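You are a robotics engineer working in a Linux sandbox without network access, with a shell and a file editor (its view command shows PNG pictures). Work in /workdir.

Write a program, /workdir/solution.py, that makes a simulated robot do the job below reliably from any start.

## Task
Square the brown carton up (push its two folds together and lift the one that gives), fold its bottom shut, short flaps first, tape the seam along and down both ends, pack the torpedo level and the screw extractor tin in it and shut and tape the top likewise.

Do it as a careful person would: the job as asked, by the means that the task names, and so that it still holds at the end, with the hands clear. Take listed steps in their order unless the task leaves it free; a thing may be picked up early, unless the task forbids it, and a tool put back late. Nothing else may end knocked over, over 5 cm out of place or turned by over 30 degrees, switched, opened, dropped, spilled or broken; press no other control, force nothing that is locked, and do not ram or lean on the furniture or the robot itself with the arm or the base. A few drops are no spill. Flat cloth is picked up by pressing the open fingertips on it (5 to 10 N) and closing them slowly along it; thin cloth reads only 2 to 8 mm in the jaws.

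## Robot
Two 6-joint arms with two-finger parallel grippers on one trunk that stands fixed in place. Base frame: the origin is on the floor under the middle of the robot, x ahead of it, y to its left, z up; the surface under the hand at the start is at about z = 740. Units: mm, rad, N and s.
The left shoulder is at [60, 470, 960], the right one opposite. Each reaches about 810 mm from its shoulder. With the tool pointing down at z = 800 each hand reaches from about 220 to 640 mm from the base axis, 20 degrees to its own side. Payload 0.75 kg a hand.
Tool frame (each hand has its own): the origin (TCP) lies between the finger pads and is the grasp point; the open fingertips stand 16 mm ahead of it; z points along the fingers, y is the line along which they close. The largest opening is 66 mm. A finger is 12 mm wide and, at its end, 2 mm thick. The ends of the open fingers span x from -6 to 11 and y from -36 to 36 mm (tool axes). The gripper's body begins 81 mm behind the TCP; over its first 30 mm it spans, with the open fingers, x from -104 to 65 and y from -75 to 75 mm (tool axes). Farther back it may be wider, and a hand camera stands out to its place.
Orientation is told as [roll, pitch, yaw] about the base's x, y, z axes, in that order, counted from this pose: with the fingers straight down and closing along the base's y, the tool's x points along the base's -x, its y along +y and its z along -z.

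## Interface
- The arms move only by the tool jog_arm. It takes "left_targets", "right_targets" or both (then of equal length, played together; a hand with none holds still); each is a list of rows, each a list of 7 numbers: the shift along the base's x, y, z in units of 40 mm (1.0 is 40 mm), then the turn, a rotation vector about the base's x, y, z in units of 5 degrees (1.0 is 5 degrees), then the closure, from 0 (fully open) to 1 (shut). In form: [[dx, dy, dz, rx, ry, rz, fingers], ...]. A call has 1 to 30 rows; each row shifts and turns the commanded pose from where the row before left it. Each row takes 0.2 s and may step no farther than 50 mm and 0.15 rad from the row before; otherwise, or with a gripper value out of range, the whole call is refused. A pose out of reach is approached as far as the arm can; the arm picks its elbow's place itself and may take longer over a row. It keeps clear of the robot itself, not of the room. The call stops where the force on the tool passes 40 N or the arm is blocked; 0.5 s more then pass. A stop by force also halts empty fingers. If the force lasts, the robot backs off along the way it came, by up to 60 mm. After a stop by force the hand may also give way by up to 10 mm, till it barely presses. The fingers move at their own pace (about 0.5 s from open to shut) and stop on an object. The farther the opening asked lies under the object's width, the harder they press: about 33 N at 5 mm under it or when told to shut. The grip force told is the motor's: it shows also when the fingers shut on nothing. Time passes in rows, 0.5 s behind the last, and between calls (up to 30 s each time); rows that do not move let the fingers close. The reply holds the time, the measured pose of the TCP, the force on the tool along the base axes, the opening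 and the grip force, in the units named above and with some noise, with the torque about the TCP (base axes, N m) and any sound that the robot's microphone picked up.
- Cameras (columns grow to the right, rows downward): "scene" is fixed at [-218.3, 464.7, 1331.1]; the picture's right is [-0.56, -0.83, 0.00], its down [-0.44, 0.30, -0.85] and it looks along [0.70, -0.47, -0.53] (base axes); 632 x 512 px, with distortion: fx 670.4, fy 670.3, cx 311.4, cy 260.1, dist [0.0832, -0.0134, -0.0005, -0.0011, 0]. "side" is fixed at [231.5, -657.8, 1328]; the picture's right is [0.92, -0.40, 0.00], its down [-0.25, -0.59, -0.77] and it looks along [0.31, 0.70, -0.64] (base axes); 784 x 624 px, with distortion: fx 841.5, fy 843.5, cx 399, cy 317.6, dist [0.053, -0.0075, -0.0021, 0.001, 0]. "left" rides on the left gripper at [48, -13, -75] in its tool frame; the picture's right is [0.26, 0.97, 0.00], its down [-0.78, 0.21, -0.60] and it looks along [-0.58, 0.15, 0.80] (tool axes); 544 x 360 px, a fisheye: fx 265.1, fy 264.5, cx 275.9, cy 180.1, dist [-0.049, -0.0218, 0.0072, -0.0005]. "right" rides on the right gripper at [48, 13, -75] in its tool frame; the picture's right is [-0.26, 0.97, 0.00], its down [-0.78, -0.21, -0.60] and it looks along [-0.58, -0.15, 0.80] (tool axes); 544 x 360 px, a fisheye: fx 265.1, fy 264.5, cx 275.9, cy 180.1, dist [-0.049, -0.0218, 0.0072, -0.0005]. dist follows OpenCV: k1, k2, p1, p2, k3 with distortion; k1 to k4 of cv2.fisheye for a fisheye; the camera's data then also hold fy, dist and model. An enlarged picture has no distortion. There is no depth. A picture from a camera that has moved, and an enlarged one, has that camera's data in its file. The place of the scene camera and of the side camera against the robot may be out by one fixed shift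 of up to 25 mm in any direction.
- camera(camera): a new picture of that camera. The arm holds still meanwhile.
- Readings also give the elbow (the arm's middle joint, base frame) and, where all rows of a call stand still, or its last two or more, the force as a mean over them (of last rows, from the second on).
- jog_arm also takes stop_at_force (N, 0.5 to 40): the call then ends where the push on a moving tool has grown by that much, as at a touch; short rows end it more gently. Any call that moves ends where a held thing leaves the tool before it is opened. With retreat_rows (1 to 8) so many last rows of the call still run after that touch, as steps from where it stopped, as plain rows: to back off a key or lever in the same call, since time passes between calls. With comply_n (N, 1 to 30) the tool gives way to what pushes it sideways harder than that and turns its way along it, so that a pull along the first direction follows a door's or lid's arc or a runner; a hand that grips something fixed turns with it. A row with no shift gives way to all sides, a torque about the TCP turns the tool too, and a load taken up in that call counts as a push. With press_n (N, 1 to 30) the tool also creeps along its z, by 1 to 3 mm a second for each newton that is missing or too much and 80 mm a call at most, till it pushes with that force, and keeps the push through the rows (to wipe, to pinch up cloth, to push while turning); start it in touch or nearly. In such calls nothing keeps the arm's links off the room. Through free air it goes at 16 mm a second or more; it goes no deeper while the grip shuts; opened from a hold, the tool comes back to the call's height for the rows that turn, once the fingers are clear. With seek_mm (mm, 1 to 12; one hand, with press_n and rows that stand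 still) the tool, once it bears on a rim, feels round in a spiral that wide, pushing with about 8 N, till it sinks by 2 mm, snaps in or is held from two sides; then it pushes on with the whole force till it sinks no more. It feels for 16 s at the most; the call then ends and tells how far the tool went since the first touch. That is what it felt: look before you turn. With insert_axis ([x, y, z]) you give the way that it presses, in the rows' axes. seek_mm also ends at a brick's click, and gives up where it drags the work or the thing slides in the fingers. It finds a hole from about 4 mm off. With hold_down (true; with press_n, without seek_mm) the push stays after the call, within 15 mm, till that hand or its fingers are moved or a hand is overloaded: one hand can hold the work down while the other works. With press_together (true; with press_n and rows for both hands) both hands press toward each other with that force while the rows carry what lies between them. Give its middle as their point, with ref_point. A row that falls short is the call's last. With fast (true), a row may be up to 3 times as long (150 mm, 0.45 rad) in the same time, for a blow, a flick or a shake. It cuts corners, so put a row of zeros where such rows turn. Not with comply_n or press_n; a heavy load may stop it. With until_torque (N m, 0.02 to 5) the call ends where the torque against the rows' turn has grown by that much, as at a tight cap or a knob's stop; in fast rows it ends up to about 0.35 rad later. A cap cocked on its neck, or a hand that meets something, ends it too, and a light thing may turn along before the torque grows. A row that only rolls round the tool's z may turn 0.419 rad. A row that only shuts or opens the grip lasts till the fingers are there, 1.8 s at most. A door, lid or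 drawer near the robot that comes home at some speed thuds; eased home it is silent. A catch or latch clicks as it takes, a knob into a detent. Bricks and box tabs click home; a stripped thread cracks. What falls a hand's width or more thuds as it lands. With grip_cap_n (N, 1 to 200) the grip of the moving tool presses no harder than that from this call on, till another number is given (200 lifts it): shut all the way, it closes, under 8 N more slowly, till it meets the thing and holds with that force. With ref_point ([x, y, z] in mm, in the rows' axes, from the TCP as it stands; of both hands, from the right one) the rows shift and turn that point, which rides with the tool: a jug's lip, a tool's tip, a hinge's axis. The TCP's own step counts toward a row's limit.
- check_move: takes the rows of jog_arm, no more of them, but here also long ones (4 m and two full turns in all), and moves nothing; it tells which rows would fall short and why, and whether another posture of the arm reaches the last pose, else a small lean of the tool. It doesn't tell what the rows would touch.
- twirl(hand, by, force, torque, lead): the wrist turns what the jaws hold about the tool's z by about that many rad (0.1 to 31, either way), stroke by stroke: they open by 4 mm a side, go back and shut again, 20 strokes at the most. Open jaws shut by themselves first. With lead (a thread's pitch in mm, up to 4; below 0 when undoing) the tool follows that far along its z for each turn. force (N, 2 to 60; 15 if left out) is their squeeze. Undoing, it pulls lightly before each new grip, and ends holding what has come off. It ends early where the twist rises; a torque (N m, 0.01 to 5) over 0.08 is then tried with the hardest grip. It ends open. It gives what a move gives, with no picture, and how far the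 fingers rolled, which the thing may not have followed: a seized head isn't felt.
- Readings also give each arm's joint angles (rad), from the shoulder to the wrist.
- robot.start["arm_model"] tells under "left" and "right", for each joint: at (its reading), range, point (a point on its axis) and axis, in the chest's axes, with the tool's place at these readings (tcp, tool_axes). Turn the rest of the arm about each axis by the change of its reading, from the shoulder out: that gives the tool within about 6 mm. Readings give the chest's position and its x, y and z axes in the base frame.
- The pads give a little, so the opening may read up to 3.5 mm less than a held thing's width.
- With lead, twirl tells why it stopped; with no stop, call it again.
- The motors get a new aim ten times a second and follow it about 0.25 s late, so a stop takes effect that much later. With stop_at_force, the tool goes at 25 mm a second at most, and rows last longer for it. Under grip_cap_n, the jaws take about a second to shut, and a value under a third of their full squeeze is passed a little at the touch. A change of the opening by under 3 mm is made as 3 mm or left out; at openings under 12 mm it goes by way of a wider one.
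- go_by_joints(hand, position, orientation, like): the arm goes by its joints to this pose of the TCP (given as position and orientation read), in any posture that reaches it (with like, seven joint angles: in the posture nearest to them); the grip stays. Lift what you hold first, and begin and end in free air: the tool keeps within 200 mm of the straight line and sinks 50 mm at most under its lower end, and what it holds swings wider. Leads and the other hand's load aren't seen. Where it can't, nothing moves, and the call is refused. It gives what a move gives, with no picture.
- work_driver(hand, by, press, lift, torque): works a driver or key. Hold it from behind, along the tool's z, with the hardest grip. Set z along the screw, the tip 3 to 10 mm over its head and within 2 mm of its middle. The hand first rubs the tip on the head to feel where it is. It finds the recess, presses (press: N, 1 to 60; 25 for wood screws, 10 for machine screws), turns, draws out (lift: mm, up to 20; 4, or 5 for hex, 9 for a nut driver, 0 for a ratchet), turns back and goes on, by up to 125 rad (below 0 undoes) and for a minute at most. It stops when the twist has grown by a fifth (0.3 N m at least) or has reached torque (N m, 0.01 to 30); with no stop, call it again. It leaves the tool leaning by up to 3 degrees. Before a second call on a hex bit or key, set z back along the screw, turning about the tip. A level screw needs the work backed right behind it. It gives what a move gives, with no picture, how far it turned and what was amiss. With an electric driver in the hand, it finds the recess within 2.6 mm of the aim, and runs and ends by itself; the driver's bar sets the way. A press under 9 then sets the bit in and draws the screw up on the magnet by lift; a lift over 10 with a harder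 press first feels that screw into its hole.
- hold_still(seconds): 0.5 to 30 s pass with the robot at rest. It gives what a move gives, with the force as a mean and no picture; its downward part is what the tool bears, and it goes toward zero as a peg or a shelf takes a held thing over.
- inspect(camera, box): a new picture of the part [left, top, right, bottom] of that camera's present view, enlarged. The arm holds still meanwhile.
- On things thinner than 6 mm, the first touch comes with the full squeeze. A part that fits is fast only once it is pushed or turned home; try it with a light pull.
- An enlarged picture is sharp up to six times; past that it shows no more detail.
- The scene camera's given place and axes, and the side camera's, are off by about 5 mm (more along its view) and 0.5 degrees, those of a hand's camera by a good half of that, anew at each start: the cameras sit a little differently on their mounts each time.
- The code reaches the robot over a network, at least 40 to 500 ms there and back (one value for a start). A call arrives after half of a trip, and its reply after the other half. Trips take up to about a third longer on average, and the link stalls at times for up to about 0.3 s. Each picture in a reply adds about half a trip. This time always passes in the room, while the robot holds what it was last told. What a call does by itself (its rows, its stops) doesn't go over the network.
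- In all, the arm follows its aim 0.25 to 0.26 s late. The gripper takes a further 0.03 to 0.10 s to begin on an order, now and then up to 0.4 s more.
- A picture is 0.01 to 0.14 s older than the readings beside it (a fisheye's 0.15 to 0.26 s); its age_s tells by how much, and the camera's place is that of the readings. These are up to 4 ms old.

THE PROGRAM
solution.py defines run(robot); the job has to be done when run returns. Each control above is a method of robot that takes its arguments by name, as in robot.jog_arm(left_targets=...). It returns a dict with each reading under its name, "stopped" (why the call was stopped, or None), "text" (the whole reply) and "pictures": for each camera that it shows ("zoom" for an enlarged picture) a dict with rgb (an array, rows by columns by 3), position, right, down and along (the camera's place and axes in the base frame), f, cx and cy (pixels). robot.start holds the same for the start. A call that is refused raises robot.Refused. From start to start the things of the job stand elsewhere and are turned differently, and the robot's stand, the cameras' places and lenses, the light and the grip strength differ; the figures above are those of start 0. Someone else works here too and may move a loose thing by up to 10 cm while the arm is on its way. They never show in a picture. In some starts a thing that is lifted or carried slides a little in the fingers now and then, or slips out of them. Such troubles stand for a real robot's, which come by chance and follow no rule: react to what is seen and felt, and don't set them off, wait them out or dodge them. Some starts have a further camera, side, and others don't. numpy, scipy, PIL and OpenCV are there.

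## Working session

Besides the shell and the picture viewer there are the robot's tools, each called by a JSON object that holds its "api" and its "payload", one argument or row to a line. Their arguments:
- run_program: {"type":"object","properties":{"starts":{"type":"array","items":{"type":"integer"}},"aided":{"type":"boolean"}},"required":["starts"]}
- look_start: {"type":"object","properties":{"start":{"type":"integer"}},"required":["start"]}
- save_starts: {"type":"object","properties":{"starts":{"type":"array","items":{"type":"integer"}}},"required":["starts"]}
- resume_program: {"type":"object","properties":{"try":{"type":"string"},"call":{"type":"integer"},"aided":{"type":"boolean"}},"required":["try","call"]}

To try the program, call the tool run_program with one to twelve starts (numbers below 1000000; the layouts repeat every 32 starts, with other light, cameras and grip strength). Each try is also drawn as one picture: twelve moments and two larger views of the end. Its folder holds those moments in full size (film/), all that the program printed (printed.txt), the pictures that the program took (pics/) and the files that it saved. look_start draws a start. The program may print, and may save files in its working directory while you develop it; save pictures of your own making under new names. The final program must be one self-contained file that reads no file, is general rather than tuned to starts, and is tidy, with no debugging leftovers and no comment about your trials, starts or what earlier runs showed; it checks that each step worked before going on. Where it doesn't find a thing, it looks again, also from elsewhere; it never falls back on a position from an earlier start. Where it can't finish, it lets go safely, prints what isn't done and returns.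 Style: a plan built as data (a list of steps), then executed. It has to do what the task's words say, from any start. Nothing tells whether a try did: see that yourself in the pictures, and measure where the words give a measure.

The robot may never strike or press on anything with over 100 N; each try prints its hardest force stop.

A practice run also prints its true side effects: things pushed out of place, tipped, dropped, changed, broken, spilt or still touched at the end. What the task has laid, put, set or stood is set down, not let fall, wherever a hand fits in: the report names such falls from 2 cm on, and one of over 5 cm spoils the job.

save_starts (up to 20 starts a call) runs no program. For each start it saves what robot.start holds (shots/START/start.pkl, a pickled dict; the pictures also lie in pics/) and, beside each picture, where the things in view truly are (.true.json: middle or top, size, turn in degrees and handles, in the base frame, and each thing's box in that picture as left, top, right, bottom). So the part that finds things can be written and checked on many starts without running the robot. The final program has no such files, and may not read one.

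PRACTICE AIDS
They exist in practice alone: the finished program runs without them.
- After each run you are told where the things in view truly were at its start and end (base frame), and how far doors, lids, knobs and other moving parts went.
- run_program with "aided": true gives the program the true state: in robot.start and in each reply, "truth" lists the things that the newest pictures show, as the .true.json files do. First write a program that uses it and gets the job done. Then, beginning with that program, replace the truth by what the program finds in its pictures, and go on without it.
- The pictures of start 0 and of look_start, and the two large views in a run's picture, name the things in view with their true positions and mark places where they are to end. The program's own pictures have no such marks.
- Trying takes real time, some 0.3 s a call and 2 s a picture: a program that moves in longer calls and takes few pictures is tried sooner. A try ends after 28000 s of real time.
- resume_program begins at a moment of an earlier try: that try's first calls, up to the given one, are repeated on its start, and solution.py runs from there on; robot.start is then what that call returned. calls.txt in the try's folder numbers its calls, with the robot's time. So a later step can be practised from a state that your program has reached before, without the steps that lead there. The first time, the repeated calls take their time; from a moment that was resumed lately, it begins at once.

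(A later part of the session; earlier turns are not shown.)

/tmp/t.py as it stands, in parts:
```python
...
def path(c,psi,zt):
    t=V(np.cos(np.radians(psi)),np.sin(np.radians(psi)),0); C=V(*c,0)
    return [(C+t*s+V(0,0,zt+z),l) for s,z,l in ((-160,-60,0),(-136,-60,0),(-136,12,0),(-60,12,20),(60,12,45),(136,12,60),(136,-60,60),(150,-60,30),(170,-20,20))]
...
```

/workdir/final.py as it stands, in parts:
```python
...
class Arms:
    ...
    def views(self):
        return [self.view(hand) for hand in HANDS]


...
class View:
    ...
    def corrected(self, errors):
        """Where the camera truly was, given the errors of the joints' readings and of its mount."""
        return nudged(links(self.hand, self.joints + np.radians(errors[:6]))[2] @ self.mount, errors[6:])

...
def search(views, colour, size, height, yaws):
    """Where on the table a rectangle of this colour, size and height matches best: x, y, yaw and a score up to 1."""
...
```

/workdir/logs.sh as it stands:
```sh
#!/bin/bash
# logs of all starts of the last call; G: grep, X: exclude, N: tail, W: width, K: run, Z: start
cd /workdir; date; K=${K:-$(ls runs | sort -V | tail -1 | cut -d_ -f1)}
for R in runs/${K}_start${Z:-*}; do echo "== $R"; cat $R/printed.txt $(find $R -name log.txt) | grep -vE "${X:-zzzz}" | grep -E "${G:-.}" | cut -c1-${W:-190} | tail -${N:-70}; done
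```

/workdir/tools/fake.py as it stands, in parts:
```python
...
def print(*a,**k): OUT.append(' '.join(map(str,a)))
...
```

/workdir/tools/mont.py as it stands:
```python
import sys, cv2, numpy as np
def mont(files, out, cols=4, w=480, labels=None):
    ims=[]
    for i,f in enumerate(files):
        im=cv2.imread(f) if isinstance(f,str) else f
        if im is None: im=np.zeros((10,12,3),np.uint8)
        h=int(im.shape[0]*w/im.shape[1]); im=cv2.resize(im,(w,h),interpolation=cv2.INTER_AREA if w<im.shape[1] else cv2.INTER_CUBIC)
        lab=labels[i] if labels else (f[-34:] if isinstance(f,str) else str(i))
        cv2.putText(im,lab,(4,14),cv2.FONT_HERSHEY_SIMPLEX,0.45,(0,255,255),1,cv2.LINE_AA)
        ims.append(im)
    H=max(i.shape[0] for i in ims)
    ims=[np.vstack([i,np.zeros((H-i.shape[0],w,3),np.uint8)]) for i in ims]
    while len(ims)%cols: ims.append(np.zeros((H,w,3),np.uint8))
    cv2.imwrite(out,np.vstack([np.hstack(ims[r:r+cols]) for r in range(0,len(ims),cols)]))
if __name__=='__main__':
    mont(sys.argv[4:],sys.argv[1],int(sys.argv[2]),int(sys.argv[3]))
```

```bash
cd /workdir && X='^m short' N=150 W=200 ./logs.sh
```

```text
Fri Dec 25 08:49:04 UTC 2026
== runs/068_start0
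   true (389 -6) 1 z792 tilt 90 wall 92 bottom 90 90 90 90 top 0 0 0 1 #388
STEP 17 fold the top's short flaps t=723/592
  see short_flaps:3 (389 -6 1 2 0 0 -1 -1) share 0.79 [0.71 0.86] n 172
   true (389 -6) 1 z792 tilt 90 wall 92 bottom 90 90 90 90 top 0 0 0 1 #391
  see short_flaps_down:1 (394 -8 2 2 0 89 0 78) share 0.73 [0.7  0.76] n 137
   true (392 -8) 3 z792 tilt 90 wall 92 bottom 90 90 90 90 top 75 87 0 1 #406
   true (392 -8) 3 z792 tilt 90 wall 92 bottom 90 90 90 90 top 75 87 0 1 #407
STEP 18 turn the carton to tape its top t=757/624
m swivel:2 #408 | l(388 117 951) e(-1 1 3) F(-8 8 0) w66 | r(399 -132 953) e(0 1 5) F(-9 -6 -1) w66
  see swivel:2 (394 -8 2 2 0 89 0 78) share 0.74 [0.77 0.7 ] n 139
   true (392 -8) 3 z792 tilt 90 wall 92 bottom 90 90 90 90 top 75 87 0 1 #410
m swivel:4 #411 | l(389 105 854) e(0 2 0) F(3 -1 6) w66 | r(393 -122 851) e(-6 -2 -3) F(2 0 4) w66
m swivel:5/clamp:1 #412 | l(393 93 854) e(3 3 0) F(-12 15 4) w66 | r(401 -109 854) e(3 -3 0) F(-12 -14 3) w66
m swivel:5/clamp:2 #413 | l(393 91 854) e(4 2 0) F(-14 28 2) w66 | r(403 -109 853) e(4 -3 -1) F(-4 -20 4) w66
m swivel:8 #414 | l(363 47 854) e(3 0 -3) F(-15 27 0) w66 | r(437 -139 854) e(4 -4 -3) F(-7 -22 -2) w66
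m swivel:8 #415 | l(335 -6 854) e(-1 -1 -3) F(-17 27 -2) w66 | r(467 -156 854) e(4 -3 -3) F(-5 -18 -1) w66
m swivel:8 #416 | l(317 -69 855) e(-1 -3 -2) F(-18 26 1) w66 | r(491 -166 854) e(4 -2 -3) F(-7 -16 0) w66
m swivel:10 #417 | l(316 -69 855) e(-1 -3 1) F(-13 16 5) w66 | r(491 -166 853) e(4 -2 -1) F(31 2 9) w66
m swivel:11 #418 | l(312 -60 846) e(5 0 -8) F(7 -17 -2) w66 | r(500 -168 853) e(2 2 -1) F(-21 -9 -1) w66
m swivel:12 #419 | l(298 -61 918) e(-3 -4 -2) F(-2 1 -6) w66 | r(502 -172 910) e(0 1 -10) F(2 0 -7) w66
m stands_at:1 #420 | l(293 -50 948) e(-1 3 0) F(7 -19 0) w66 | r(502 -182 961) e(-9 -5 13) F(-18 -8 -4) w66 WARN {'right beyond': 13}
  see stands_at:1 (402 -118 62 2 10 88 -1 76) share 0.75 [0.68 0.8 ] n 135
   true (402 -118) 62 z792 tilt 90 wall 92 bottom 90 90 90 90 top 75 87 0 1 #422
STEP 19 fold the top's long flaps t=781/647
m long_flaps:13 #423 | l(248 11 968) e(3 -1 6)(1 3 0) F(3 -14 0) w66 | r(488 -298 969) e(1 0 -12) F(20 4 -1) w66
   true (402 -118) 62 z792 tilt 90 wall 92 bottom 90 90 90 90 top 75 87 0 1 #424
  see long_flaps:13 (402 -118 62 0 1 87 -2 75) share 0.83 [0.73 0.93] n 184
   true (402 -118) 62 z792 tilt 90 wall 92 bottom 90 90 90 90 top 75 87 0 1 #426
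m long_flaps:21 #427 | l(272 34 934) e(-3 2 5) F(0 -2 5) w66 | r(312 -208 988) e(-3 -2 7) F(12 6 -1) w0
   true (402 -118) 62 z792 tilt 90 wall 92 bottom 90 90 90 90 top 75 87 0 1 #428
m long_flaps:22 #429 | l(277 31 930) e(2 -1 1) F(-2 10 1) w66 | r(313 -206 983) e(-2 0 2) F(1 0 5) w0
   true (402 -118) 62 z792 tilt 90 wall 92 bottom 90 90 90 90 top 75 87 0 1 #430
m long_flaps:22 #431 | l(275 31 930) e(1 -1 0) F(0 10 0) w66 | r(318 -205 981) e(3 1 0) F(-11 -4 -2) w0
   true (402 -118) 62 z792 tilt 90 wall 92 bottom 90 90 90 90 top 75 87 0 1 #432
m long_flaps:23 #433 | l(342 -19 848) e(2 0 5) F(-1 9 7) w66
   true (404 -121) 62 z792 tilt 90 wall 92 bottom 90 90 90 90 top 112 87 0 1 #434
m long_flaps:24 #435 | r(378 -152 872) e(-8 6 7) F(-2 4 12) w0
   true (409 -113) 65 z792 tilt 90 wall 92 bottom 90 90 90 90 top 114 89 0 80 #436
m long_flaps:25 #437 | r(379 -154 864) e(-7 4 -1) F(-2 4 18) w0
   true (409 -113) 65 z792 tilt 90 wall 92 bottom 90 90 90 90 top 114 90 0 90 #438
m long_flaps:27 #439 | l(346 -78 869) e(8 6 4) F(4 -2 10) w66
   true (410 -114) 65 z792 tilt 90 wall 92 bottom 90 90 90 90 top 90 90 84 90 #440
m long_flaps:28 #441 | l(345 -78 865) e(6 6 -1) F(5 -3 26) w66
   true (410 -114) 65 z792 tilt 90 wall 92 bottom 90 90 90 90 top 90 90 89 90 #442
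m long_flaps:30 #443 | r(515 -230 960) e(1 -3 -5) F(-13 -3 0) w66
   true (410 -114) 65 z792 tilt 90 wall 92 bottom 90 90 90 90 top 90 90 90 90 #444
  see long_flaps_down:1 (407 -114 64 4 90 90 87 90) share 0.82 [0.69 0.94] n 116
   true (410 -114) 65 z792 tilt 90 wall 92 bottom 90 90 90 90 top 90 90 90 90 #446
STEP 20 take the tape gun for the top t=818/694
m fetch_gun:3/take:11 #448 | r(477 -593 843) e(-7 5 0) F(10 -5 -6) w66
  find e gun (677 -589) 13 w22 ['0.84/70', '0.50/34'] err (-2 -2) -0.1 tilt 0
m fetch_gun:3/take:16 #450 | r(490 -601 802) e(2 -1 4) F(-7 3 5) w66
m fetch_gun:3/take:17 #451 | r(487 -599 797) e(-1 1 -1) F(2 -2 5) w66
  again e gun (0 0 0) 0.81/62 err (-2 -2) -0.1 tilt 0
m fetch_gun:3/take:21 #453 | r(489 -602 770) e(1 -3 2) F(-6 4 5) w52
m fetch_gun:3/take:24 #454 | r(489 -602 770) e(1 0 0) F(-6 1 6) w22
m fetch_gun:4 #455 | r(486 -603 834) e(-3 0 -11) F(1 0 -12) w22
STEP 21 tape the top t=842/715
m tape:13 #456 | r(597 -394 1317) e(19 3 -4) F(5 0 -6) w22
   true (409 -114) 65 z792 tilt 90 wall 92 bottom 90 90 90 90 top 90 90 90 90 | inhand (-4 2 43)(1 -15 0) roller (-47 -323 608) lean 174 side -31 steer 51 #457
m tape:13 #458 | r(510 -397 1192) e(-6 -5 2)(-1 6 0) F(15 -1 4) w22
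   true (409 -114) 65 z792 tilt 90 wall 92 bottom 90 90 90 90 top 90 90 90 90 | inhand (-3 -1 42)(-1 -14 0) roller (-246 -188 160) lean 2 side -13 steer 22 #459
m tape:13 #460 | r(564 -190 1076) e(-6 2 -3) F(-15 -7 -8) w22
   true (409 -114) 65 z792 tilt 90 wall 92 bottom 90 90 90 90 top 90 90 90 90 | inhand (-4 -2 44)(0 -15 0) roller (-48 -155 45) lean 5 side -15 steer 1 #461
  gun (1 -1 4 35) 0.70/80 -> inhand (-7 1 43)(0 -15 0)
   true (409 -114) 65 z792 tilt 90 wall 92 bottom 90 90 90 90 top 90 90 90 90 | inhand (-4 0 44)(-1 -15 0) roller (-48 -158 45) lean 6 side -15 steer 0 #462
m tape:17 #463 | r(588 -209 967) e(-4 -1 1) F(1 0 1) w22
   true (409 -114) 65 z792 tilt 90 wall 92 bottom 90 90 90 90 top 90 90 90 90 #464
m tape:18 #465 | r(583 -202 962) e(0 2 -3) F(13 1 -4) w22
   true (409 -114) 65 z792 tilt 90 wall 92 bottom 90 90 90 90 top 90 90 90 90 #466
m tape:19 #467 | r(583 -204 961) e(0 -1 -4) F(2 2 -8) w22
   true (409 -114) 65 z792 tilt 90 wall 92 bottom 90 90 90 90 top 90 90 90 90 #468
m tape:19 #469 | r(584 -204 962) e(1 0 -3) F(11 1 -7) w22
   true (409 -114) 65 z792 tilt 90 wall 92 bottom 90 90 90 90 top 90 90 90 90 #470
m tape:21 #471 | r(563 -191 962) e(-7 6 -3) F(22 1 -7) w22 TEXT heard: rip
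   true (409 -114) 65 z792 tilt 90 wall 92 bottom 90 90 90 90 top 90 90 90 90 #472
m tape:22 #473 | r(565 -184 1016) e(-4 13 -1) F(11 0 -10) w22 TEXT heard: rip, snap, rip
   true (409 -114) 65 z792 tilt 90 wall 92 bottom 90 90 90 90 top 90 90 90 90 | inhand (-2 12 44)(0 -15 4) roller (6 -137 -17) lean -0 side 0 steer -1 #474
m tape:23 #475 | r(553 -180 1043) e(-5 11 1) F(19 5 -3) w22 TEXT heard: rip
   true (409 -114) 65 z792 tilt 90 wall 92 bottom 90 90 90 90 top 90 90 90 90 | inhand (-2 1 45)(0 -15 1) roller (4 -107 11) lean -5 side 0 steer -1 #476
m tape:24 #477 | r(460 -142 1035) e(-2 2 1) F(13 3 4) w22 TEXT heard: rip, rip, rip
   true (409 -114) 65 z792 tilt 90 wall 92 bottom 90 90 90 90 top 90 90 90 90 | inhand (-2 -4 42)(2 -14 -1) roller (0 13 11) lean -12 side -0 steer 3 #478
m tape:25 #479 | l(291 -38 917) e(-2 2 -8) F(4 -16 -2) w66
   true (409 -114) 65 z792 tilt 90 wall 92 bottom 90 90 90 90 top 90 90 90 90 | inhand (-2 -3 42)(2 -14 -1) roller (0 13 11) lean -12 side -0 steer 3 #480
m tape:26 #481 | l(409 0 908) e(2 0 2)(1 3 0) F(-15 10 1) w66
   true (409 -114) 65 z792 tilt 90 wall 92 bottom 90 90 90 90 top 90 90 90 90 | inhand (-2 -4 42)(2 -14 -1) roller (0 14 11) lean -12 side -0 steer 3 #482
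m tape:27 #483 | l(402 -32 864) e(-2 -2 8) F(-8 8 7) w66
   true (409 -114) 65 z792 tilt 90 wall 92 bottom 90 90 90 90 top 90 90 90 90 | inhand (-2 -4 42)(2 -14 -1) roller (0 14 11) lean -12 side -0 steer 3 #484
m tape:28 #485 | l(401 -34 863) e(-2 -4 7) F(8 -5 20) w66
   true (409 -114) 65 z792 tilt 90 wall 92 bottom 90 90 90 90 top 90 90 90 90 | inhand (-2 -4 41)(2 -14 -1) roller (0 14 11) lean -12 side -0 steer 2 #486
m tape:29 #488 | r(174 -9 985) e(-4 -2 1)(-3 0 3) F(2 -11 -1) w22 TEXT heard: rip
   true (409 -114) 65 z792 tilt 90 wall 92 bottom 90 90 90 90 top 90 90 90 90 | inhand (-3 -3 46)(-1 -15 0) roller (-4 116 10) lean 58 side -3 steer -3 #489
m tape:30 #490 | r(153 4 989) e(-1 -1 8)(-2 -1 3) F(3 -12 -3) w22
   true (409 -114) 65 z792 tilt 90 wall 92 bottom 90 90 90 90 top 90 90 90 90 | inhand (-3 -3 46)(0 -15 0) roller (2 140 15) lean 59 side -1 steer -2 #491
m tape:31 #492 | r(158 2 974) e(2 -2 19)(-2 -2 2) F(-4 2 4) w22
   true (409 -114) 65 z792 tilt 90 wall 92 bottom 90 90 90 90 top 90 90 90 90 | inhand (-2 -3 46)(-1 -15 0) roller (3 132 1) lean 60 side -1 steer -2 #493
m tape:32 #494 | r(160 0 969) e(4 -5 19)(-1 -3 2) F(-10 8 5) w22
   true (414 -116) 66 z792 tilt 90 wall 92 bottom 90 90 90 90 top 90 90 90 90 | inhand (-4 -5 48)(-1 -15 -1) roller (3 131 2) lean 62 side -1 steer -1 #495
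m tape:33 #496 | r(167 -7 918) e(11 -11 12) F(-5 3 1) w22 TEXT heard: rip, snap, rip
   true (422 -119) 67 z792 tilt 90 wall 92 bottom 90 90 90 90 top 90 90 90 90 #497
m tape:34 #498 | r(226 -32 971) e(11 -7 15)(-2 -3 0) F(-2 13 -8) w22 TEXT heard: snap
   true (422 -119) 67 z792 tilt 90 wall 92 bottom 90 90 90 90 top 90 90 90 90 #499
m tape:35 #500 | r(198 -11 1074) e(4 3 12) F(0 3 -12) w22
   true (422 -119) 67 z792 tilt 90 wall 92 bottom 90 90 90 90 top 90 90 90 90 | inhand (-7 -14 51)(0 -17 -3) roller (6 187 46) lean 29 side -2 steer 2 #501
m tape:37 #502 | l(403 -32 907) e(-1 -2 -10) F(9 -7 -5) w66
   true (422 -119) 67 z792 tilt 90 wall 92 bottom 90 90 90 90 top 90 90 90 90 | inhand (-6 -12 51)(-1 -17 -3) roller (6 185 47) lean 29 side -2 steer 1 #503
m tape:38 #504 | l(384 328 1056) e(4 -2 16) F(12 -5 3) w66
   true ? z792 tilt 90 wall 92 bottom 90 ? 90 90 top 90 90 90 90 | inhand (-6 -12 51)(1 -17 -3) roller (1 170 50) lean 29 side -1 steer 0 #505
STEP 22 lay the tape gun down and check the top's tape t=929/840
m lay_gun_down:1/put_back:4 #506 | r(554 -588 1336) e(2 1 29) F(-11 0 -13) w22
m lay_gun_down:1/put_back:4 #507 | r(586 -395 1306) e(9 -1 -15)(-3 3 0) F(9 0 4) w22
m lay_gun_down:1/put_back:4 #508 | r(476 -599 852) e(-13 3 6) F(1 0 1) w22
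m lay_gun_down:1/put_back:5 #509 | r(490 -602 796) e(0 0 1) F(-7 4 3) w22
m lay_gun_down:1/put_back:6 #510 | r(491 -604 770) e(1 -1 3) F(-9 5 8) w22
m lay_gun_down:1/put_back:7/release:4 #511 | r(494 -606 772) e(4 -4 4) F(-4 2 4) w62
m lay_gun_down:1/put_back:8 #512 | r(488 -601 844) e(-2 1 -1) F(1 0 -8) w65
m taped:2 #514 | r(526 -227 943) e(3 0 -3) F(-15 -6 -2) w65
   true (422 -119) 67 z792 tilt 90 wall 92 bottom 90 90 90 90 top 90 90 90 90 #515
m taped:3 #516 | l(262 -44 941) e(-6 3 -5) F(-5 16 -1) w66
   true (422 -119) 67 z792 tilt 90 wall 92 bottom 90 90 90 90 top 90 90 90 90 #517
m taped:4 #518 | l(272 -44 875) e(3 2 -1) F(1 -3 5) w66 | r(520 -234 867) e(-4 -7 -9) F(9 4 2) w65
   true (422 -119) 67 z792 tilt 90 wall 92 bottom 90 90 90 90 top 90 90 90 90 #519
m taped:6 #522 | l(269 -49 943) e(0 -2 -2) F(1 0 -7) w66 | r(529 -221 954) e(5 5 8) F(-14 -7 -6) w65
   true (422 -119) 67 z792 tilt 90 wall 92 bottom 90 90 90 90 top 90 90 90 90 #523
  see taped:7 (423 -121 66 1 89 84 78 84) share 0.65 [0.69 0.6 ] n 141
   true (422 -119) 67 z792 tilt 90 wall 92 bottom 90 90 90 90 top 90 90 90 90 #523
   true (422 -119) 67 z792 tilt 90 wall 92 bottom 90 90 90 90 top 90 90 90 90 #524
STEP 23 put the tape gun back in its place t=976/877
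m shift_gun:2/take:11 #525 | r(484 -599 915) e(-4 0 -3) F(15 -4 -2) w65
  find e gun (679 -598) 12 w22 ['0.77/71', '0.93/41'] err (-3 -4) -1.0 tilt 0
m shift_gun:2/take:16 #527 | r(488 -605 826) e(-2 1 8) F(3 0 5) w65
m shift_gun:2/take:17 #528 | r(491 -606 818) e(1 0 0) F(-11 4 3) w65
  again e gun (1 0 0) 0.81/47 err (-1 -4) -1.2 tilt 0
m shift_gun:2/take:21 #530 | r(487 -604 767) e(-4 1 -1) F(2 0 5) w52
m shift_gun:2/take:24 #531 | r(487 -604 767) e(0 0 -1) F(0 -1 7) w22
m shift_gun:5/bring:3 #532 | r(489 -464 774) e(0 -5 -6) F(12 -2 0) w22
m shift_gun:5/bring:4 #533 | r(491 -463 773) e(2 -3 8) F(4 -5 17) w22
m shift_gun:5/bring:5/release:4 #534 | r(489 -457 769) e(-2 6 -4) F(3 0 5) w42
m shift_gun:5/bring:7 #535 | r(496 -456 897) e(7 2 -2) F(1 0 -8) w42
m shift_gun:5/bring:8 #536 | r(490 -461 918) e(1 -2 0) F(3 0 -8) w66
  find e gun (678 -497) -0 w22 ['0.73/57', '0.96/25'] err (-1 -3) -0.6 tilt 0
STEP 24 bring the hands clear t=1000/894
m let_go:10 #538 | l(261 -49 994) e(0 -2 -2) F(0 -1 -6) w66 | r(489 -462 963) e(0 -1 0) F(2 0 -7) w66
m let_go:14 #539 | l(261 -51 1026) e(0 -2 6) F(-6 20 -8) w66
m let_go:14 #540 | r(490 -462 1020) e(1 0 0) F(1 0 -7) w66
m let_go:19 #541 | l(380 334 1045) e(0 4 5) F(10 -5 2) w66
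m let_go:19 #542 | r(377 -326 1044) e(-3 4 4) F(12 5 4) w66
   true (422 -119) 67 z792 tilt 90 wall 92 bottom 90 90 90 90 top 90 90 90 90 #543
The carton is packed and taped shut.
END t=1011/902 troubles 1
```

View /workdir/runs/068_start0/film.png

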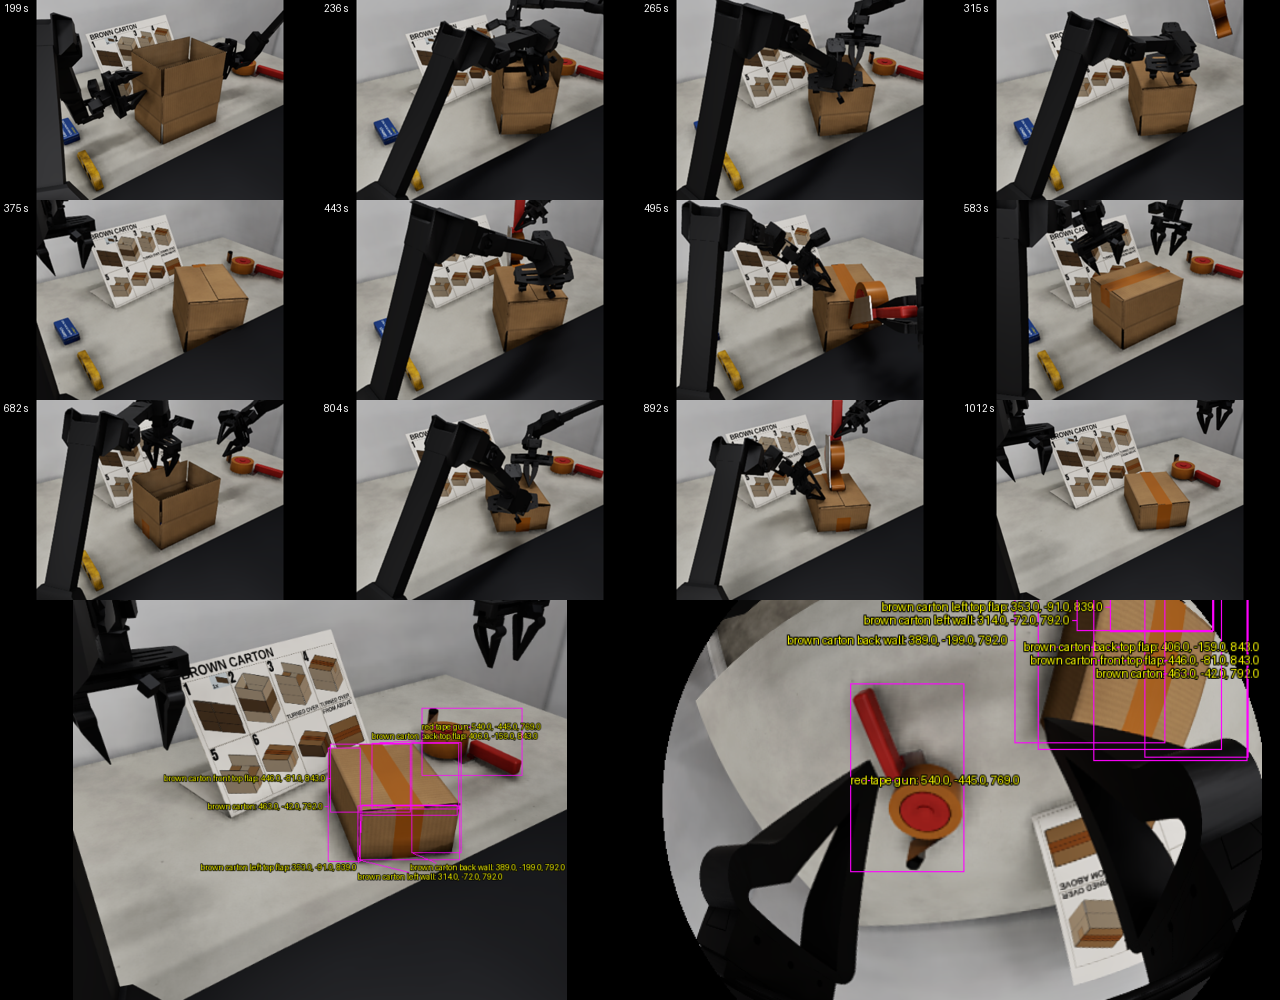

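```bash
cd /workdir && G='STEP|TROUBLE|CHECK|heard|see |gun |WARN' N=200 W=170 ./logs.sh | head -64; ls runs/068_start0/film
```

```text
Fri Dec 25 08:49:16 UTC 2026
== runs/068_start0
STEP 7 fold the bottom's short flaps t=200/0
  see short_flaps_down:1 (410 -18 0 1 0 92 -1 74) share 0.80 [0.81 0.8 ] n 202
STEP 8 turn the carton to tape its bottom t=219/22
  see swivel:2 (410 -18 0 1 0 92 -1 74) share 0.84 [0.88 0.81] n 207
m stands_at:1 #124 | l(276 -52 1024) e(-1 1 -7) F(8 -21 5) w66 | r(473 -190 1022) e(-11 -8 -4) F(-3 1 -6) w66 WARN {'right beyond': 15}
  see stands_at:1 (383 -110 59 1 -2 90 -2 81) share 0.75 [0.74 0.77] n 187
STEP 9 fold the bottom's long flaps t=242/46
  see long_flaps:13 (382 -111 60 1 1 90 -3 81) share 0.79 [0.65 0.92] n 184
m long_flaps:30 #145 | r(489 -224 1043) e(-2 -2 -5) F(-23 -5 -6) w66 WARN {'right beyond': 6}
  see long_flaps_down:1 (390 -110 62 -1 91 90 91 90) share 0.66 [0.8  0.57] n 107
STEP 10 take the tape gun for the bottom t=279/94
  find e gun (660 -587) 13 w22 ['0.80/68', '0.52/34'] err (-1 -1) 0.3 tilt 0
  again e gun (1 1 0) 0.80/56 err (0 0) 0.7 tilt 0
STEP 11 tape the bottom t=303/122
  gun (3 -1 5 35) 0.80/61 -> inhand (-8 1 42)(0 -15 0)
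m tape:23 #176 | r(541 -188 1118) e(3 5 -5) F(23 2 2) w22 TEXT heard: rip
m tape:24 #178 | r(475 -167 1089) e(31 -24 -26)(-7 -6 2) F(-12 -5 -9) w22 TEXT heard: rip TEXT stopped in row 15 (right hand): the arm was blocked; the commanded pose is 
TROUBLE stopped in row 15 (right hand): the arm was blocked; the commanded pose is now the measured one
m let_go:17/put_back:4 #182 | r(540 -365 1235) e(7 -1 3) F(5 0 -9) w22 TEXT heard: snap
STEP 9 fold the bottom's long flaps t=377/208
  see long_flaps:13 (314 -74 62 -2 90 94 87 90) share 0.85 [0.83 0.86] n 157 RUMMAGED 0.59
  see long_flaps:13 (318 -77 62 -4 89 95 88 90) share 0.82 [0.79 0.84] n 153
  see long_flaps_down:1 (321 -78 62 -3 91 92 89 86) share 0.80 [0.79 0.8 ] n 130
STEP 10 take the tape gun for the bottom t=400/242
  find e gun (673 -586) 13 w22 ['0.82/70', '0.62/34'] err (-1 -1) 0.2 tilt 0
  again e gun (0 -1 0) 0.56/58 err (-1 -2) 0.1 tilt 0
STEP 11 tape the bottom t=424/264
  gun (1 -1 2 42) 0.76/58 -> inhand (-3 1 22)(0 -8 0)
m tape:24 #239 | r(372 -106 1118) e(-4 2 0) F(10 4 12) w22 TEXT heard: rip, rip, rip
m tape:29 #250 | r(89 42 1062) e(-8 2 -6)(-3 -1 3) F(5 -13 -1) w22 TEXT heard: rip
m tape:32 #256 | r(78 48 1034) e(3 -4 1) F(-6 4 0) w22 TEXT heard: rip
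m tape:33 #258 | r(80 45 990) e(4 -7 1) F(-7 5 2) w23 TEXT heard: rip
m tape:35 #262 | r(111 38 1147) e(-2 6 3) F(0 2 -10) w22 TEXT heard: snap
STEP 12 lay the tape gun down and check the bottom's tape t=510/386
  see taped:7 (320 -77 62 -3 89 92 90 86) share 0.81 [0.77 0.84] n 216
STEP 13 turn the carton back t=559/429
  see swivel:2 (320 -75 62 -3 89 92 89 85) share 0.80 [0.69 0.91] n 167
  see stands_at:1 (387 -6 1 -2 88 92 91 83) share 0.83 [0.81 0.84] n 190
STEP 14 turn the carton over t=585/453
  see turn_over:6 (385 -6 1 -2 89 91 89 81) share 0.86 [0.84 0.89] n 133
  see stands_open:1 (389 -6 1 1 2 -1 0 0) share 0.80 [0.72 0.88] n 168
STEP 15 pack the tin t=624/504
  see pack:3/packed:1 (389 -4 1 1 -1 -1 -1 -2) share 0.88 [0.88 0.88] n 147
m pack:8 #351 | l(614 390 955) e(-14 5 -20) F(1 0 -9) w52 WARN {'left beyond': 22}
m pack:9 #352 | l(387 7 981) e(-2 -1 3) F(-6 9 -9) w52 WARN {'left beyond': 4}
  see packed:1 (389 -4 1 2 0 -1 -1 -1) share 0.90 [0.95 0.86] n 148
STEP 16 pack the level t=681/555
  see pack:3/packed:1 (388 -5 1 2 0 -1 -1 -1) share 0.90 [0.94 0.87] n 149
  see packed:1 (390 -4 1 1 -1 -1 -1 -2) share 0.84 [0.81 0.86] n 138
STEP 17 fold the top's short flaps t=723/592
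  see short_flaps:3 (389 -6 1 2 0 0 -1 -1) share 0.79 [0.71 0.86] n 172
  see short_flaps_down:1 (394 -8 2 2 0 89 0 78) share 0.73 [0.7  0.76] n 137
STEP 18 turn the carton to tape its top t=757/624
  see swivel:2 (394 -8 2 2 0 89 0 78) share 0.74 [0.77 0.7 ] n 139
m stands_at:1 #420 | l(293 -50 948) e(-1 3 0) F(7 -19 0) w66 | r(502 -182 961) e(-9 -5 13) F(-18 -8 -4) w66 WARN {'right beyond': 13}
  see stands_at:1 (402 -118 62 2 10 88 -1 76) share 0.75 [0.68 0.8 ] n 135
STEP 19 fold the top's long flaps t=781/647
  see long_flaps:13 (402 -118 62 0 1 87 -2 75) share 0.83 [0.73 0.93] n 184
  see long_flaps_down:1 (407 -114 64 4 90 90 87 90) share 0.82 [0.69 0.94] n 116
STEP 20 take the tape gun for the top t=818/694
  find e gun (677 -589) 13 w22 ['0.84/70', '0.50/34'] err (-2 -2) -0.1 tilt 0
  again e gun (0 0 0) 0.81/62 err (-2 -2) -0.1 tilt 0
00_199s.png
01_236s.png
02_265s.png
03_315s.png
04_375s.png
05_443s.png
06_495s.png
07_583s.png
08_682s.png
09_804s.png
10_892s.png
11_1012s.png
```

```bash
cd /workdir && awk '/STEP 11/{c++} c==1' runs/068_start0/log.txt | head -36 | cut -c1-250; echo ......; awk '/STEP 11/{c++} c==2' runs/068_start0/log.txt | head -52 | grep -v "^m tape:1[0-9]" | cut -c1-190 | sed 's/tilt 90 wall.*top [0-9 -]*//'
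```

```text
STEP 11 tape the bottom t=303/122
m tape:13 #159 | r(600 -397 1319) e(22 0 -8) F(4 0 -8) w22
   true (391 -110) 63 z876 tilt 90 wall 92 bottom 90 90 90 90 top 0 0 3 0 | inhand (-4 3 41)(0 -14 1) roller (-35 -343 528) lean 178 side -29 steer 51 #160
m tape:13 #161 | r(469 -398 1168) e(-10 0 7)(0 6 0) F(8 -1 -4) w22
   true (391 -110) 63 z876 tilt 90 wall 92 bottom 90 90 90 90 top 0 0 3 0 | inhand (-6 -1 43)(-2 -15 0) roller (-275 -132 72) lean -13 side -25 steer 17 #162
m tape:13 #163 | r(551 -193 1159) e(0 2 -3) F(-19 -6 -15) w22
   true (391 -110) 63 z876 tilt 90 wall 92 bottom 90 90 90 90 top 0 0 3 0 | inhand (-4 1 41)(1 -14 1) roller (-42 -165 46) lean 6 side -14 steer 3 #164
  gun (3 -1 5 35) 0.80/61 -> inhand (-8 1 42)(0 -15 0)
   true (391 -110) 63 z876 tilt 90 wall 92 bottom 90 90 90 90 top 0 0 3 0 | inhand (-4 1 41)(1 -14 1) roller (-42 -165 46) lean 6 side -14 steer 3 #165
m tape:17 #166 | r(566 -216 1046) e(-6 -5 0) F(2 0 2) w22
   true (391 -110) 63 z876 tilt 90 wall 92 bottom 90 90 90 90 top 0 0 3 0 | inhand (-2 0 40)(3 -14 1) roller (-9 -155 -68) lean -5 side -0 steer 4 #167
m tape:18 #168 | r(562 -205 1046) e(-1 1 -1) F(-6 -3 -4) w22
   true (391 -110) 63 z876 tilt 90 wall 92 bottom 90 90 90 90 top 0 0 3 0 | inhand (-3 1 41)(2 -14 1) roller (-2 -148 -68) lean -4 side 0 steer 2 #169
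m tape:19 #170 | r(563 -205 1046) e(1 1 0) F(-13 -3 -6) w22
   true (391 -110) 63 z876 tilt 90 wall 92 bottom 90 90 90 90 top 0 0 3 0 | inhand (-4 1 42)(2 -15 1) roller (-1 -150 -66) lean -4 side 0 steer 3 #171
m tape:21 #172 | r(544 -190 1035) e(-6 9 -12) F(22 1 -3) w22
   true (391 -110) 63 z876 tilt 90 wall 92 bottom 90 90 90 90 top 0 0 3 0 | inhand (-1 12 44)(-1 -15 4) roller (-3 -136 -82) lean -1 side -1 steer -2 #173
m tape:22 #174 | r(547 -185 1091) e(-3 14 -8) F(6 0 -12) w22
   true (391 -110) 63 z876 tilt 90 wall 92 bottom 90 90 90 90 top 0 0 3 0 | inhand (-2 11 44)(-2 -14 4) roller (6 -135 -25) lean -1 side 0 steer -2 #175
m tape:23 #176 | r(541 -188 1118) e(3 5 -5) F(23 2 2) w22 TEXT heard: rip
   true (391 -110) 63 z876 tilt 90 wall 92 bottom 90 90 90 90 top 0 0 3 0 | inhand (-1 11 41)(2 -14 4) roller (3 -133 1) lean -1 side 0 steer 3 #177
m tape:24 #178 | r(475 -167 1089) e(31 -24 -26)(-7 -6 2) F(-12 -5 -9) w22 TEXT heard: rip TEXT stopped in row 15 (right hand): the arm was blocked; the commanded pose is now the measured one
TROUBLE stopped in row 15 (right hand): the arm was blocked; the commanded pose is now the measured one
   true (317 -76) 62 z876 tilt 90 wall 92 bottom 90 90 90 90 top 0 0 1 -1 | inhand (2 -1 59)(-1 -18 0) roller (-31 -146 -35) lean -1 side -7 steer -3 #179
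Trouble in the step 'tape the bottom': stopped in row 15 (right hand): the arm was blocked; the commanded pose is now the measured one
m let_go:10 #180 | l(297 -75 1027) e(1 -11 40)(-5 -2 0) F(2 -2 -5) w66 | r(471 -184 1113) e(6 4 -10) F(2 2 -12) w22
m let_go:19 #181 | l(380 330 1060) e(0 0 20) F(11 -6 4) w66
m let_go:17/put_back:4 #182 | r(540 -365 1235) e(7 -1 3) F(5 0 -9) w22 TEXT heard: snap
m let_go:17/put_back:4 #183 | r(576 -393 1320) e(-2 2 -9)(-4 5 0) F(4 0 -6) w22
m let_go:17/put_back:4 #184 | r(459 -598 859) e(-15 -1 14) F(1 0 1) w22
m let_go:17/put_back:5 #185 | r(473 -597 795) e(-1 0 0) F(-9 2 3) w22
m let_go:17/put_back:6 #186 | r(474 -597 772) e(0 0 5) F(-7 4 6) w22
m let_go:17/put_back:7/release:4 #187 | r(475 -598 772) e(1 0 5) F(-7 5 5) w62
m let_go:17/put_back:8 #188 | r(473 -598 842) e(-1 -1 -3) F(1 0 -7) w65
m let_go:19 #189 | r(590 -395 1327) e(12 0 -4) F(1 -1 -5) w65
m let_go:19 #190 | r(443 -469 1135) e(-5 1 1)(1 3 0) F(3 -1 -5) w65
......
STEP 11 tape the bottom t=424/264
   true (319 -77) 62 z876 | inhand (1 1 24)(-1 -7 0) roller (-19 -438 512) lean 167 side -35 steer 50 #219
   true (319 -77) 62 z876 | inhand (-1 -3 25)(-2 -7 0) roller (-242 -263 66) lean -6 side -14 steer 28 #221
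   true (319 -77) 62 z876 | inhand (1 -1 24)(-1 -7 0) roller (-26 -167 49) lean 5 side -7 steer 0 #223
  gun (1 -1 2 42) 0.76/58 -> inhand (-3 1 22)(0 -8 0)
   true (319 -77) 62 z876 | inhand (1 -1 24)(-1 -7 0) roller (-26 -167 49) lean 5 side -7 steer 0 #224
   true (319 -77) 63 z876 | inhand (2 -1 21)(3 -7 0) roller (-2 -154 -69) lean -5 side 1 steer 4 #226
   true (319 -77) 63 z876 | inhand (1 -2 22)(1 -7 0) roller (3 -151 -64) lean -5 side 1 steer 1 #228
   true (319 -77) 63 z876 | inhand (2 0 25)(0 -7 0) roller (-4 -148 -70) lean -5 side 0 steer 0 #230
   true (319 -77) 63 z876 | inhand (1 -3 22)(1 -7 0) roller (-4 -146 -70) lean -6 side -0 steer 2 #232
m tape:21 #233 | r(472 -158 1045) e(-9 6 -3) F(14 2 -6) w22
   true (319 -77) 63 z876 | inhand (4 8 23)(1 -7 3) roller (-4 -136 -72) lean -1 side 0 steer -1 #234
m tape:22 #235 | r(475 -154 1102) e(-7 11 2) F(6 0 -12) w22
   true (319 -77) 63 z876 | inhand (3 8 21)(2 -7 3) roller (6 -134 -15) lean -2 side 1 steer 1 #236
m tape:23 #237 | r(466 -152 1128) e(-4 7 4) F(16 6 4) w22
   true (319 -76) 62 z876 | inhand (3 -5 26)(-1 -8 0) roller (-1 -113 12) lean -5 side 0 steer -2 #238
m tape:24 #239 | r(372 -106 1118) e(-4 2 0) F(10 4 12) w22 TEXT heard: rip, rip, rip
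   true (319 -76) 62 z876 | inhand (1 -8 23)(2 -7 -2) roller (-2 14 12) lean -13 side -1 steer 4 #240
m tape:25 #241 | l(211 5 1005) e(0 2 -3) F(3 -13 0) w66
   true (320 -75) 62 z876 | inhand (0 -9 22)(1 -7 -2) roller (-3 15 12) lean -13 side -0 steer 2 #242
m tape:26 #243 | l(325 38 994) e(1 2 4) F(-11 8 -2) w66
   true (319 -75) 62 z876 | inhand (0 -7 26)(-1 -7 -2) roller (-7 14 12) lean -13 side -0 steer 0 #244
m tape:27 #245 | l(319 4 948) e(-1 -3 8) F(3 -2 11) w66
   true (319 -75) 62 z876 | inhand (-1 -9 29)(-2 -8 -3) roller (-10 16 12) lean -14 side -1 steer -1 #246
m tape:28 #247 | l(318 2 947) e(-3 -5 8) F(5 -3 25) w66
   true (319 -76) 63 z876 | inhand (0 -8 26)(-1 -7 -2) roller (-7 15 12) lean -13 side -0 steer 0 #248
m tape:29 #250 | r(89 42 1062) e(-8 2 -6)(-3 -1 3) F(5 -13 -1) w22 TEXT heard: rip
   true (319 -75) 62 z876 | inhand (0 3 31)(-1 -9 2) roller (-7 111 12) lean 62 side -3 steer -2 #251
m tape:30 #252 | r(65 55 1061) e(-8 1 -3)(-2 -1 3) F(7 -14 -6) w22
   true (319 -75) 62 z876 | inhand (-1 -3 30)(0 -9 0) roller (-7 143 5) lean 59 side -2 steer -1 #253
m tape:31 #254 | r(72 51 1041) e(-3 -2 3) F(-3 2 0) w22
   true (319 -75) 62 z876 | inhand (0 -2 29)(0 -9 1) roller (-8 134 -16) lean 59 side -1 steer -0 #255
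m tape:32 #256 | r(78 48 1034) e(3 -4 1) F(-6 4 0) w22 TEXT heard: rip
   true (319 -75) 62 z876 | inhand (-4 -18 26)(0 -8 -5) roller (-6 135 -29) lean 56 side -1 steer -1 #257
m tape:33 #258 | r(80 45 990) e(4 -7 1) F(-7 5 2) w23 TEXT heard: rip
   true (319 -75) 62 z876 | inhand (-4 -21 26)(-1 -7 -6) roller (-9 135 -76) lean 54 side -1 steer -1 #259
m tape:34 #260 | r(132 19 1048) e(-2 -2 9) F(-11 17 -1) w23
   true (319 -76) 63 z876 | inhand (-4 -21 24)(-1 -7 -6) roller (-1 148 -62) lean 29 side 1 steer -1 #261
m tape:35 #262 | r(111 38 1147) e(-2 6 3) F(0 2 -10) w22 TEXT heard: snap
   true (319 -75) 62 z876 | inhand (0 -14 23)(-1 -6 -4) roller (7 176 36) lean 29 side 1 steer -2 #263
m tape:37 #264 | l(322 2 993) e(2 -4 -6) F(0 0 -7) w66
   true (319 -76) 63 z876 | inhand (-1 -15 23)(-1 -7 -4) roller (8 178 36) lean 28 side 1 steer -2 #265
m tape:38 #266 | l(377 331 1049) e(-3 1 9) F(10 -6 2) w66
   true ? z876 ? -1 0 | inhand (0 -13 23)(-2 -6 -4) roller (8 178 40) lean 28 side 1 steer -3 #267
STEP 12 lay the tape gun down and check the bottom's tape t=510/386
```

```bash
cd /workdir && ls runs/068_start0/pics | grep -E "^(2[67]|28|4[7-9]|5[0-4])" | tr '\n' ' '; grep -n "taped" runs/068_start0/log.txt | cut -c1-60; P=runs/068_start0/pics; python3 tools/mont.py /tmp/m.png 3 544 $P/520_left.png $P/521_right.png $P/523_side.png $P/28[0-9]_left.png $P/28[0-9]_right.png 2>&1 | tail -1
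```

```text
261_side.json 261_side.png 263_side.json 263_side.png 264_left.json 264_left.png 267_side.json 267_side.png 269_side.json 269_side.png 271_side.json 271_side.png 273_side.json 273_side.png 275_side.json 275_side.png 277_side.json 277_side.png 279_side.json 279_side.png 281_side.json 281_side.png 283_side.json 283_side.png 286_side.json 286_side.png 288_side.json 288_side.png 472_left.json 472_left.png 473_right.json 473_right.png 475_side.json 475_side.png 476_left.json 476_left.png 477_right.json 477_right.png 479_side.json 479_side.png 481_side.json 481_side.png 483_side.json 483_side.png 485_side.json 485_side.png 488_side.json 488_side.png 490_side.json 490_side.png 492_side.json 492_side.png 494_side.json 494_side.png 496_side.json 496_side.png 497_left.json 497_left.png 498_right.json 498_right.png 501_right.json 501_right.png 504_right.json 504_right.png 509_side.json 509_side.png 512_side.json 512_side.png 514_side.json 514_side.png 515_left.json 515_left.png 517_side.json 517_side.png 519_side.json 519_side.png 521_side.json 521_side.png 523_side.json 523_side.png 525_side.json 525_side.png 527_side.json 527_side.png 529_side.json 529_side.png 531_side.json 531_side.png 533_side.json 533_side.png 535_side.json 535_side.png 537_side.json 537_side.png 540_side.json 540_side.png 543_side.json 543_side.png 545_side.json 545_side.png 547_side.json 547_side.png 549_side.json 549_side.png 186:m taped:2 #276 | r(440 -195 1029) e(6 -1 0) F(-15 -10 -7
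188:m taped:3 #278 | l(184 -4 1026) e(-1 1 -2) F(-2 15 -4) w
190:m taped:4 #280 | l(187 -4 958) e(2 1 0) F(0 -2 5) w66 | 
192:m taped:6 #284 | l(187 -7 1025) e(2 -2 -3) F(1 0 -6) w66
194:  see taped:7 (320 -77 62 -3 89 92 90 86) share 0.81 [0.
427:m taped:2 #514 | r(526 -227 943) e(3 0 -3) F(-15 -6 -2) 
429:m taped:3 #516 | l(262 -44 941) e(-6 3 -5) F(-5 16 -1) w
431:m taped:4 #518 | l(272 -44 875) e(3 2 -1) F(1 -3 5) w66 
433:m taped:6 #522 | l(269 -49 943) e(0 -2 -2) F(1 0 -7) w66
435:  see taped:7 (423 -121 66 1 89 84 78 84) share 0.65 [0.
459:The carton is packed and taped shut.
[ WARN:0@0.074] global loadsave.cpp:275 findDecoder imread_('runs/068_start0/pics/28[0-9]_right.png'): can't open/read file: check file path/integrity
```

```bash
cd /workdir && cat > tools/vw.py <<'E'
import pickle,glob,os,re,numpy as np,cv2
def records(run):
    d=sorted(glob.glob(f'/workdir/runs/{run}*'))[-1]; R=[]
    with open(d+'/views.pkl','rb') as f:
        while True:
            try: R.append(pickle.load(f))
            except EOFError: break
    P=sorted((p for p in glob.glob(d+'/pics/*.png') if re.search(r'_(left|right)\.png',p)),key=lambda p:int(os.path.basename(p).split('_')[0]))[-len(R):]
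    for r,p in zip(R,P):
        assert r['hand'] in p,(r['call'],p); r['file']=p
    return R
def view(r,G):
    v=G['View']({**r['pic'],'rgb':cv2.imread(r['file'])[...,::-1]},r['hand'],r['joints']); v.pose=v.corrected(r['state']['errors'][r['hand']]); return v
def load():
    G={}; exec(open('/workdir/final.py').read(),G); return G
if __name__=='__main__':
    import sys
    for r in records(sys.argv[1]):
        if re.search(sys.argv[2],r['where']): print(r['file'] if len(sys.argv)<4 else (r['call'],r['where'],r['file']))
E
python3 tools/vw.py 068_start0 taped v; tail -3 runs/068_start0/calls.txt; ls runs/068_start0/pics | sort -n | tail -2; python3 tools/mont.py /tmp/m.png 2 640 $(python3 tools/vw.py 068_start0 taped)
```

```text
(282, 'taped:5', '/workdir/runs/068_start0/pics/327_left.png')
(283, 'taped:5', '/workdir/runs/068_start0/pics/328_right.png')
(520, 'taped:5', '/workdir/runs/068_start0/pics/575_left.png')
(521, 'taped:5', '/workdir/runs/068_start0/pics/576_right.png')
541 1009.1 s jog_arm
542 1011.2 s jog_arm
543 1011.5 s camera
599_side.json
599_side.png
```

View /tmp/m.png

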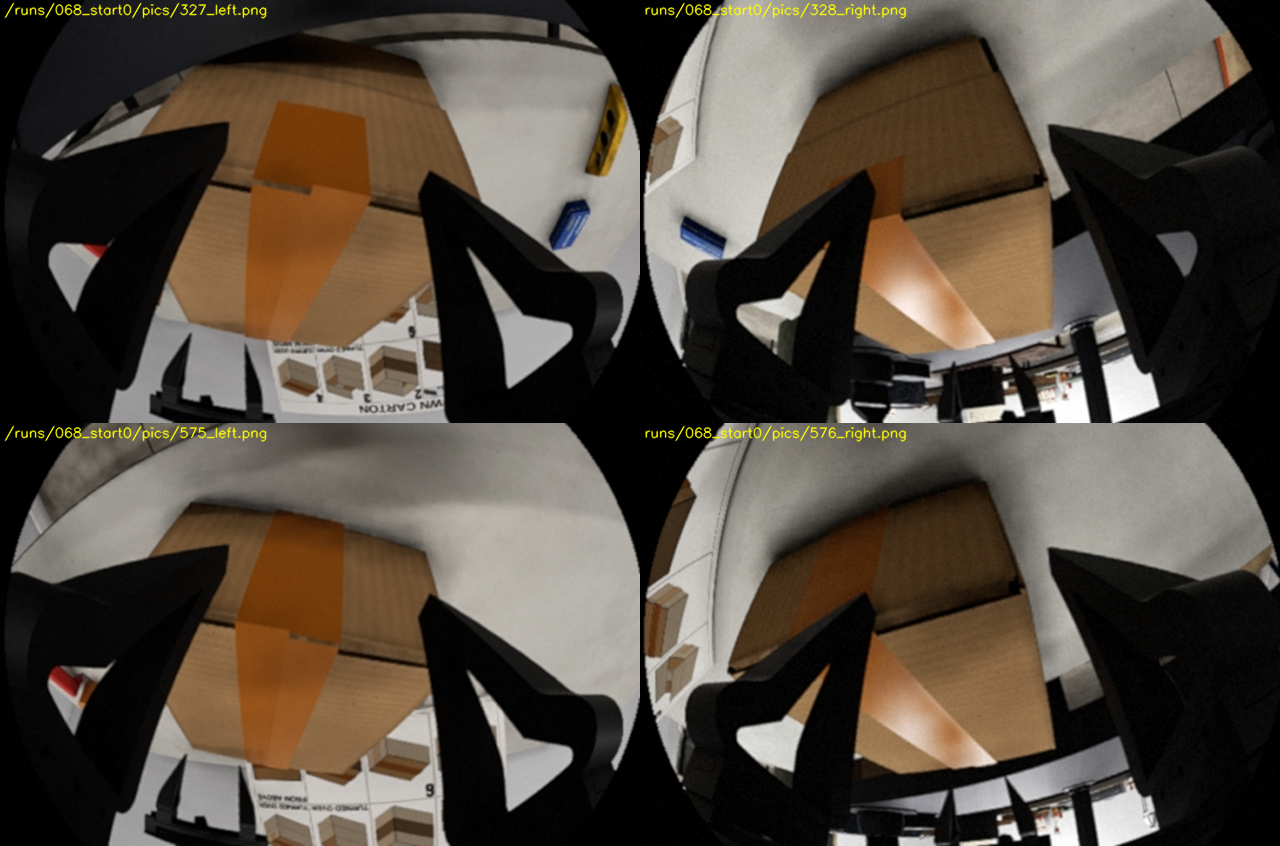

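```bash
cd /workdir && grep -H "snap" runs/0[0-6][0-9]*/log.txt runs/0*/printed.txt 2>/dev/null | grep -v "^runs/068" | cut -c1-230 | sed 's/runs\///' | head -30; grep -n "heard" runs/068_start0/calls.txt | head
```

```text
047_start19/log.txt:   TEXT ['heard: snap']
058_start19/log.txt:   TEXT ['heard: rip, snap']
061_start19/log.txt:   TEXT ['heard: snap']
```

```bash
cd /workdir && P=runs/068_start0/pics; python3 - <<'E'
import glob,os
P=sorted(glob.glob('/workdir/runs/068_start0/pics/*_side.png'),key=lambda p:int(os.path.basename(p).split('_')[0]))
print([os.path.basename(p)[:3] for p in P if 520<int(os.path.basename(p)[:3])<565])
import cv2,numpy as np
S=[p for p in P if 523<int(os.path.basename(p)[:3])<536]
ims=[cv2.putText(cv2.resize(cv2.imread(p)[200:500,330:700],None,fx=1.15,fy=1.15),os.path.basename(p),(5,20),0,0.6,(0,255,255),2) for p in S][:6]
while len(ims)<6: ims.append(0*ims[0])
cv2.imwrite('/tmp/m.png',np.vstack([np.hstack(ims[:3]),np.hstack(ims[3:6])]))
E
```

```text
['521', '523', '525', '527', '529', '531', '533', '535', '537', '540', '543', '545', '547', '549', '551', '553', '555', '557', '559']
```

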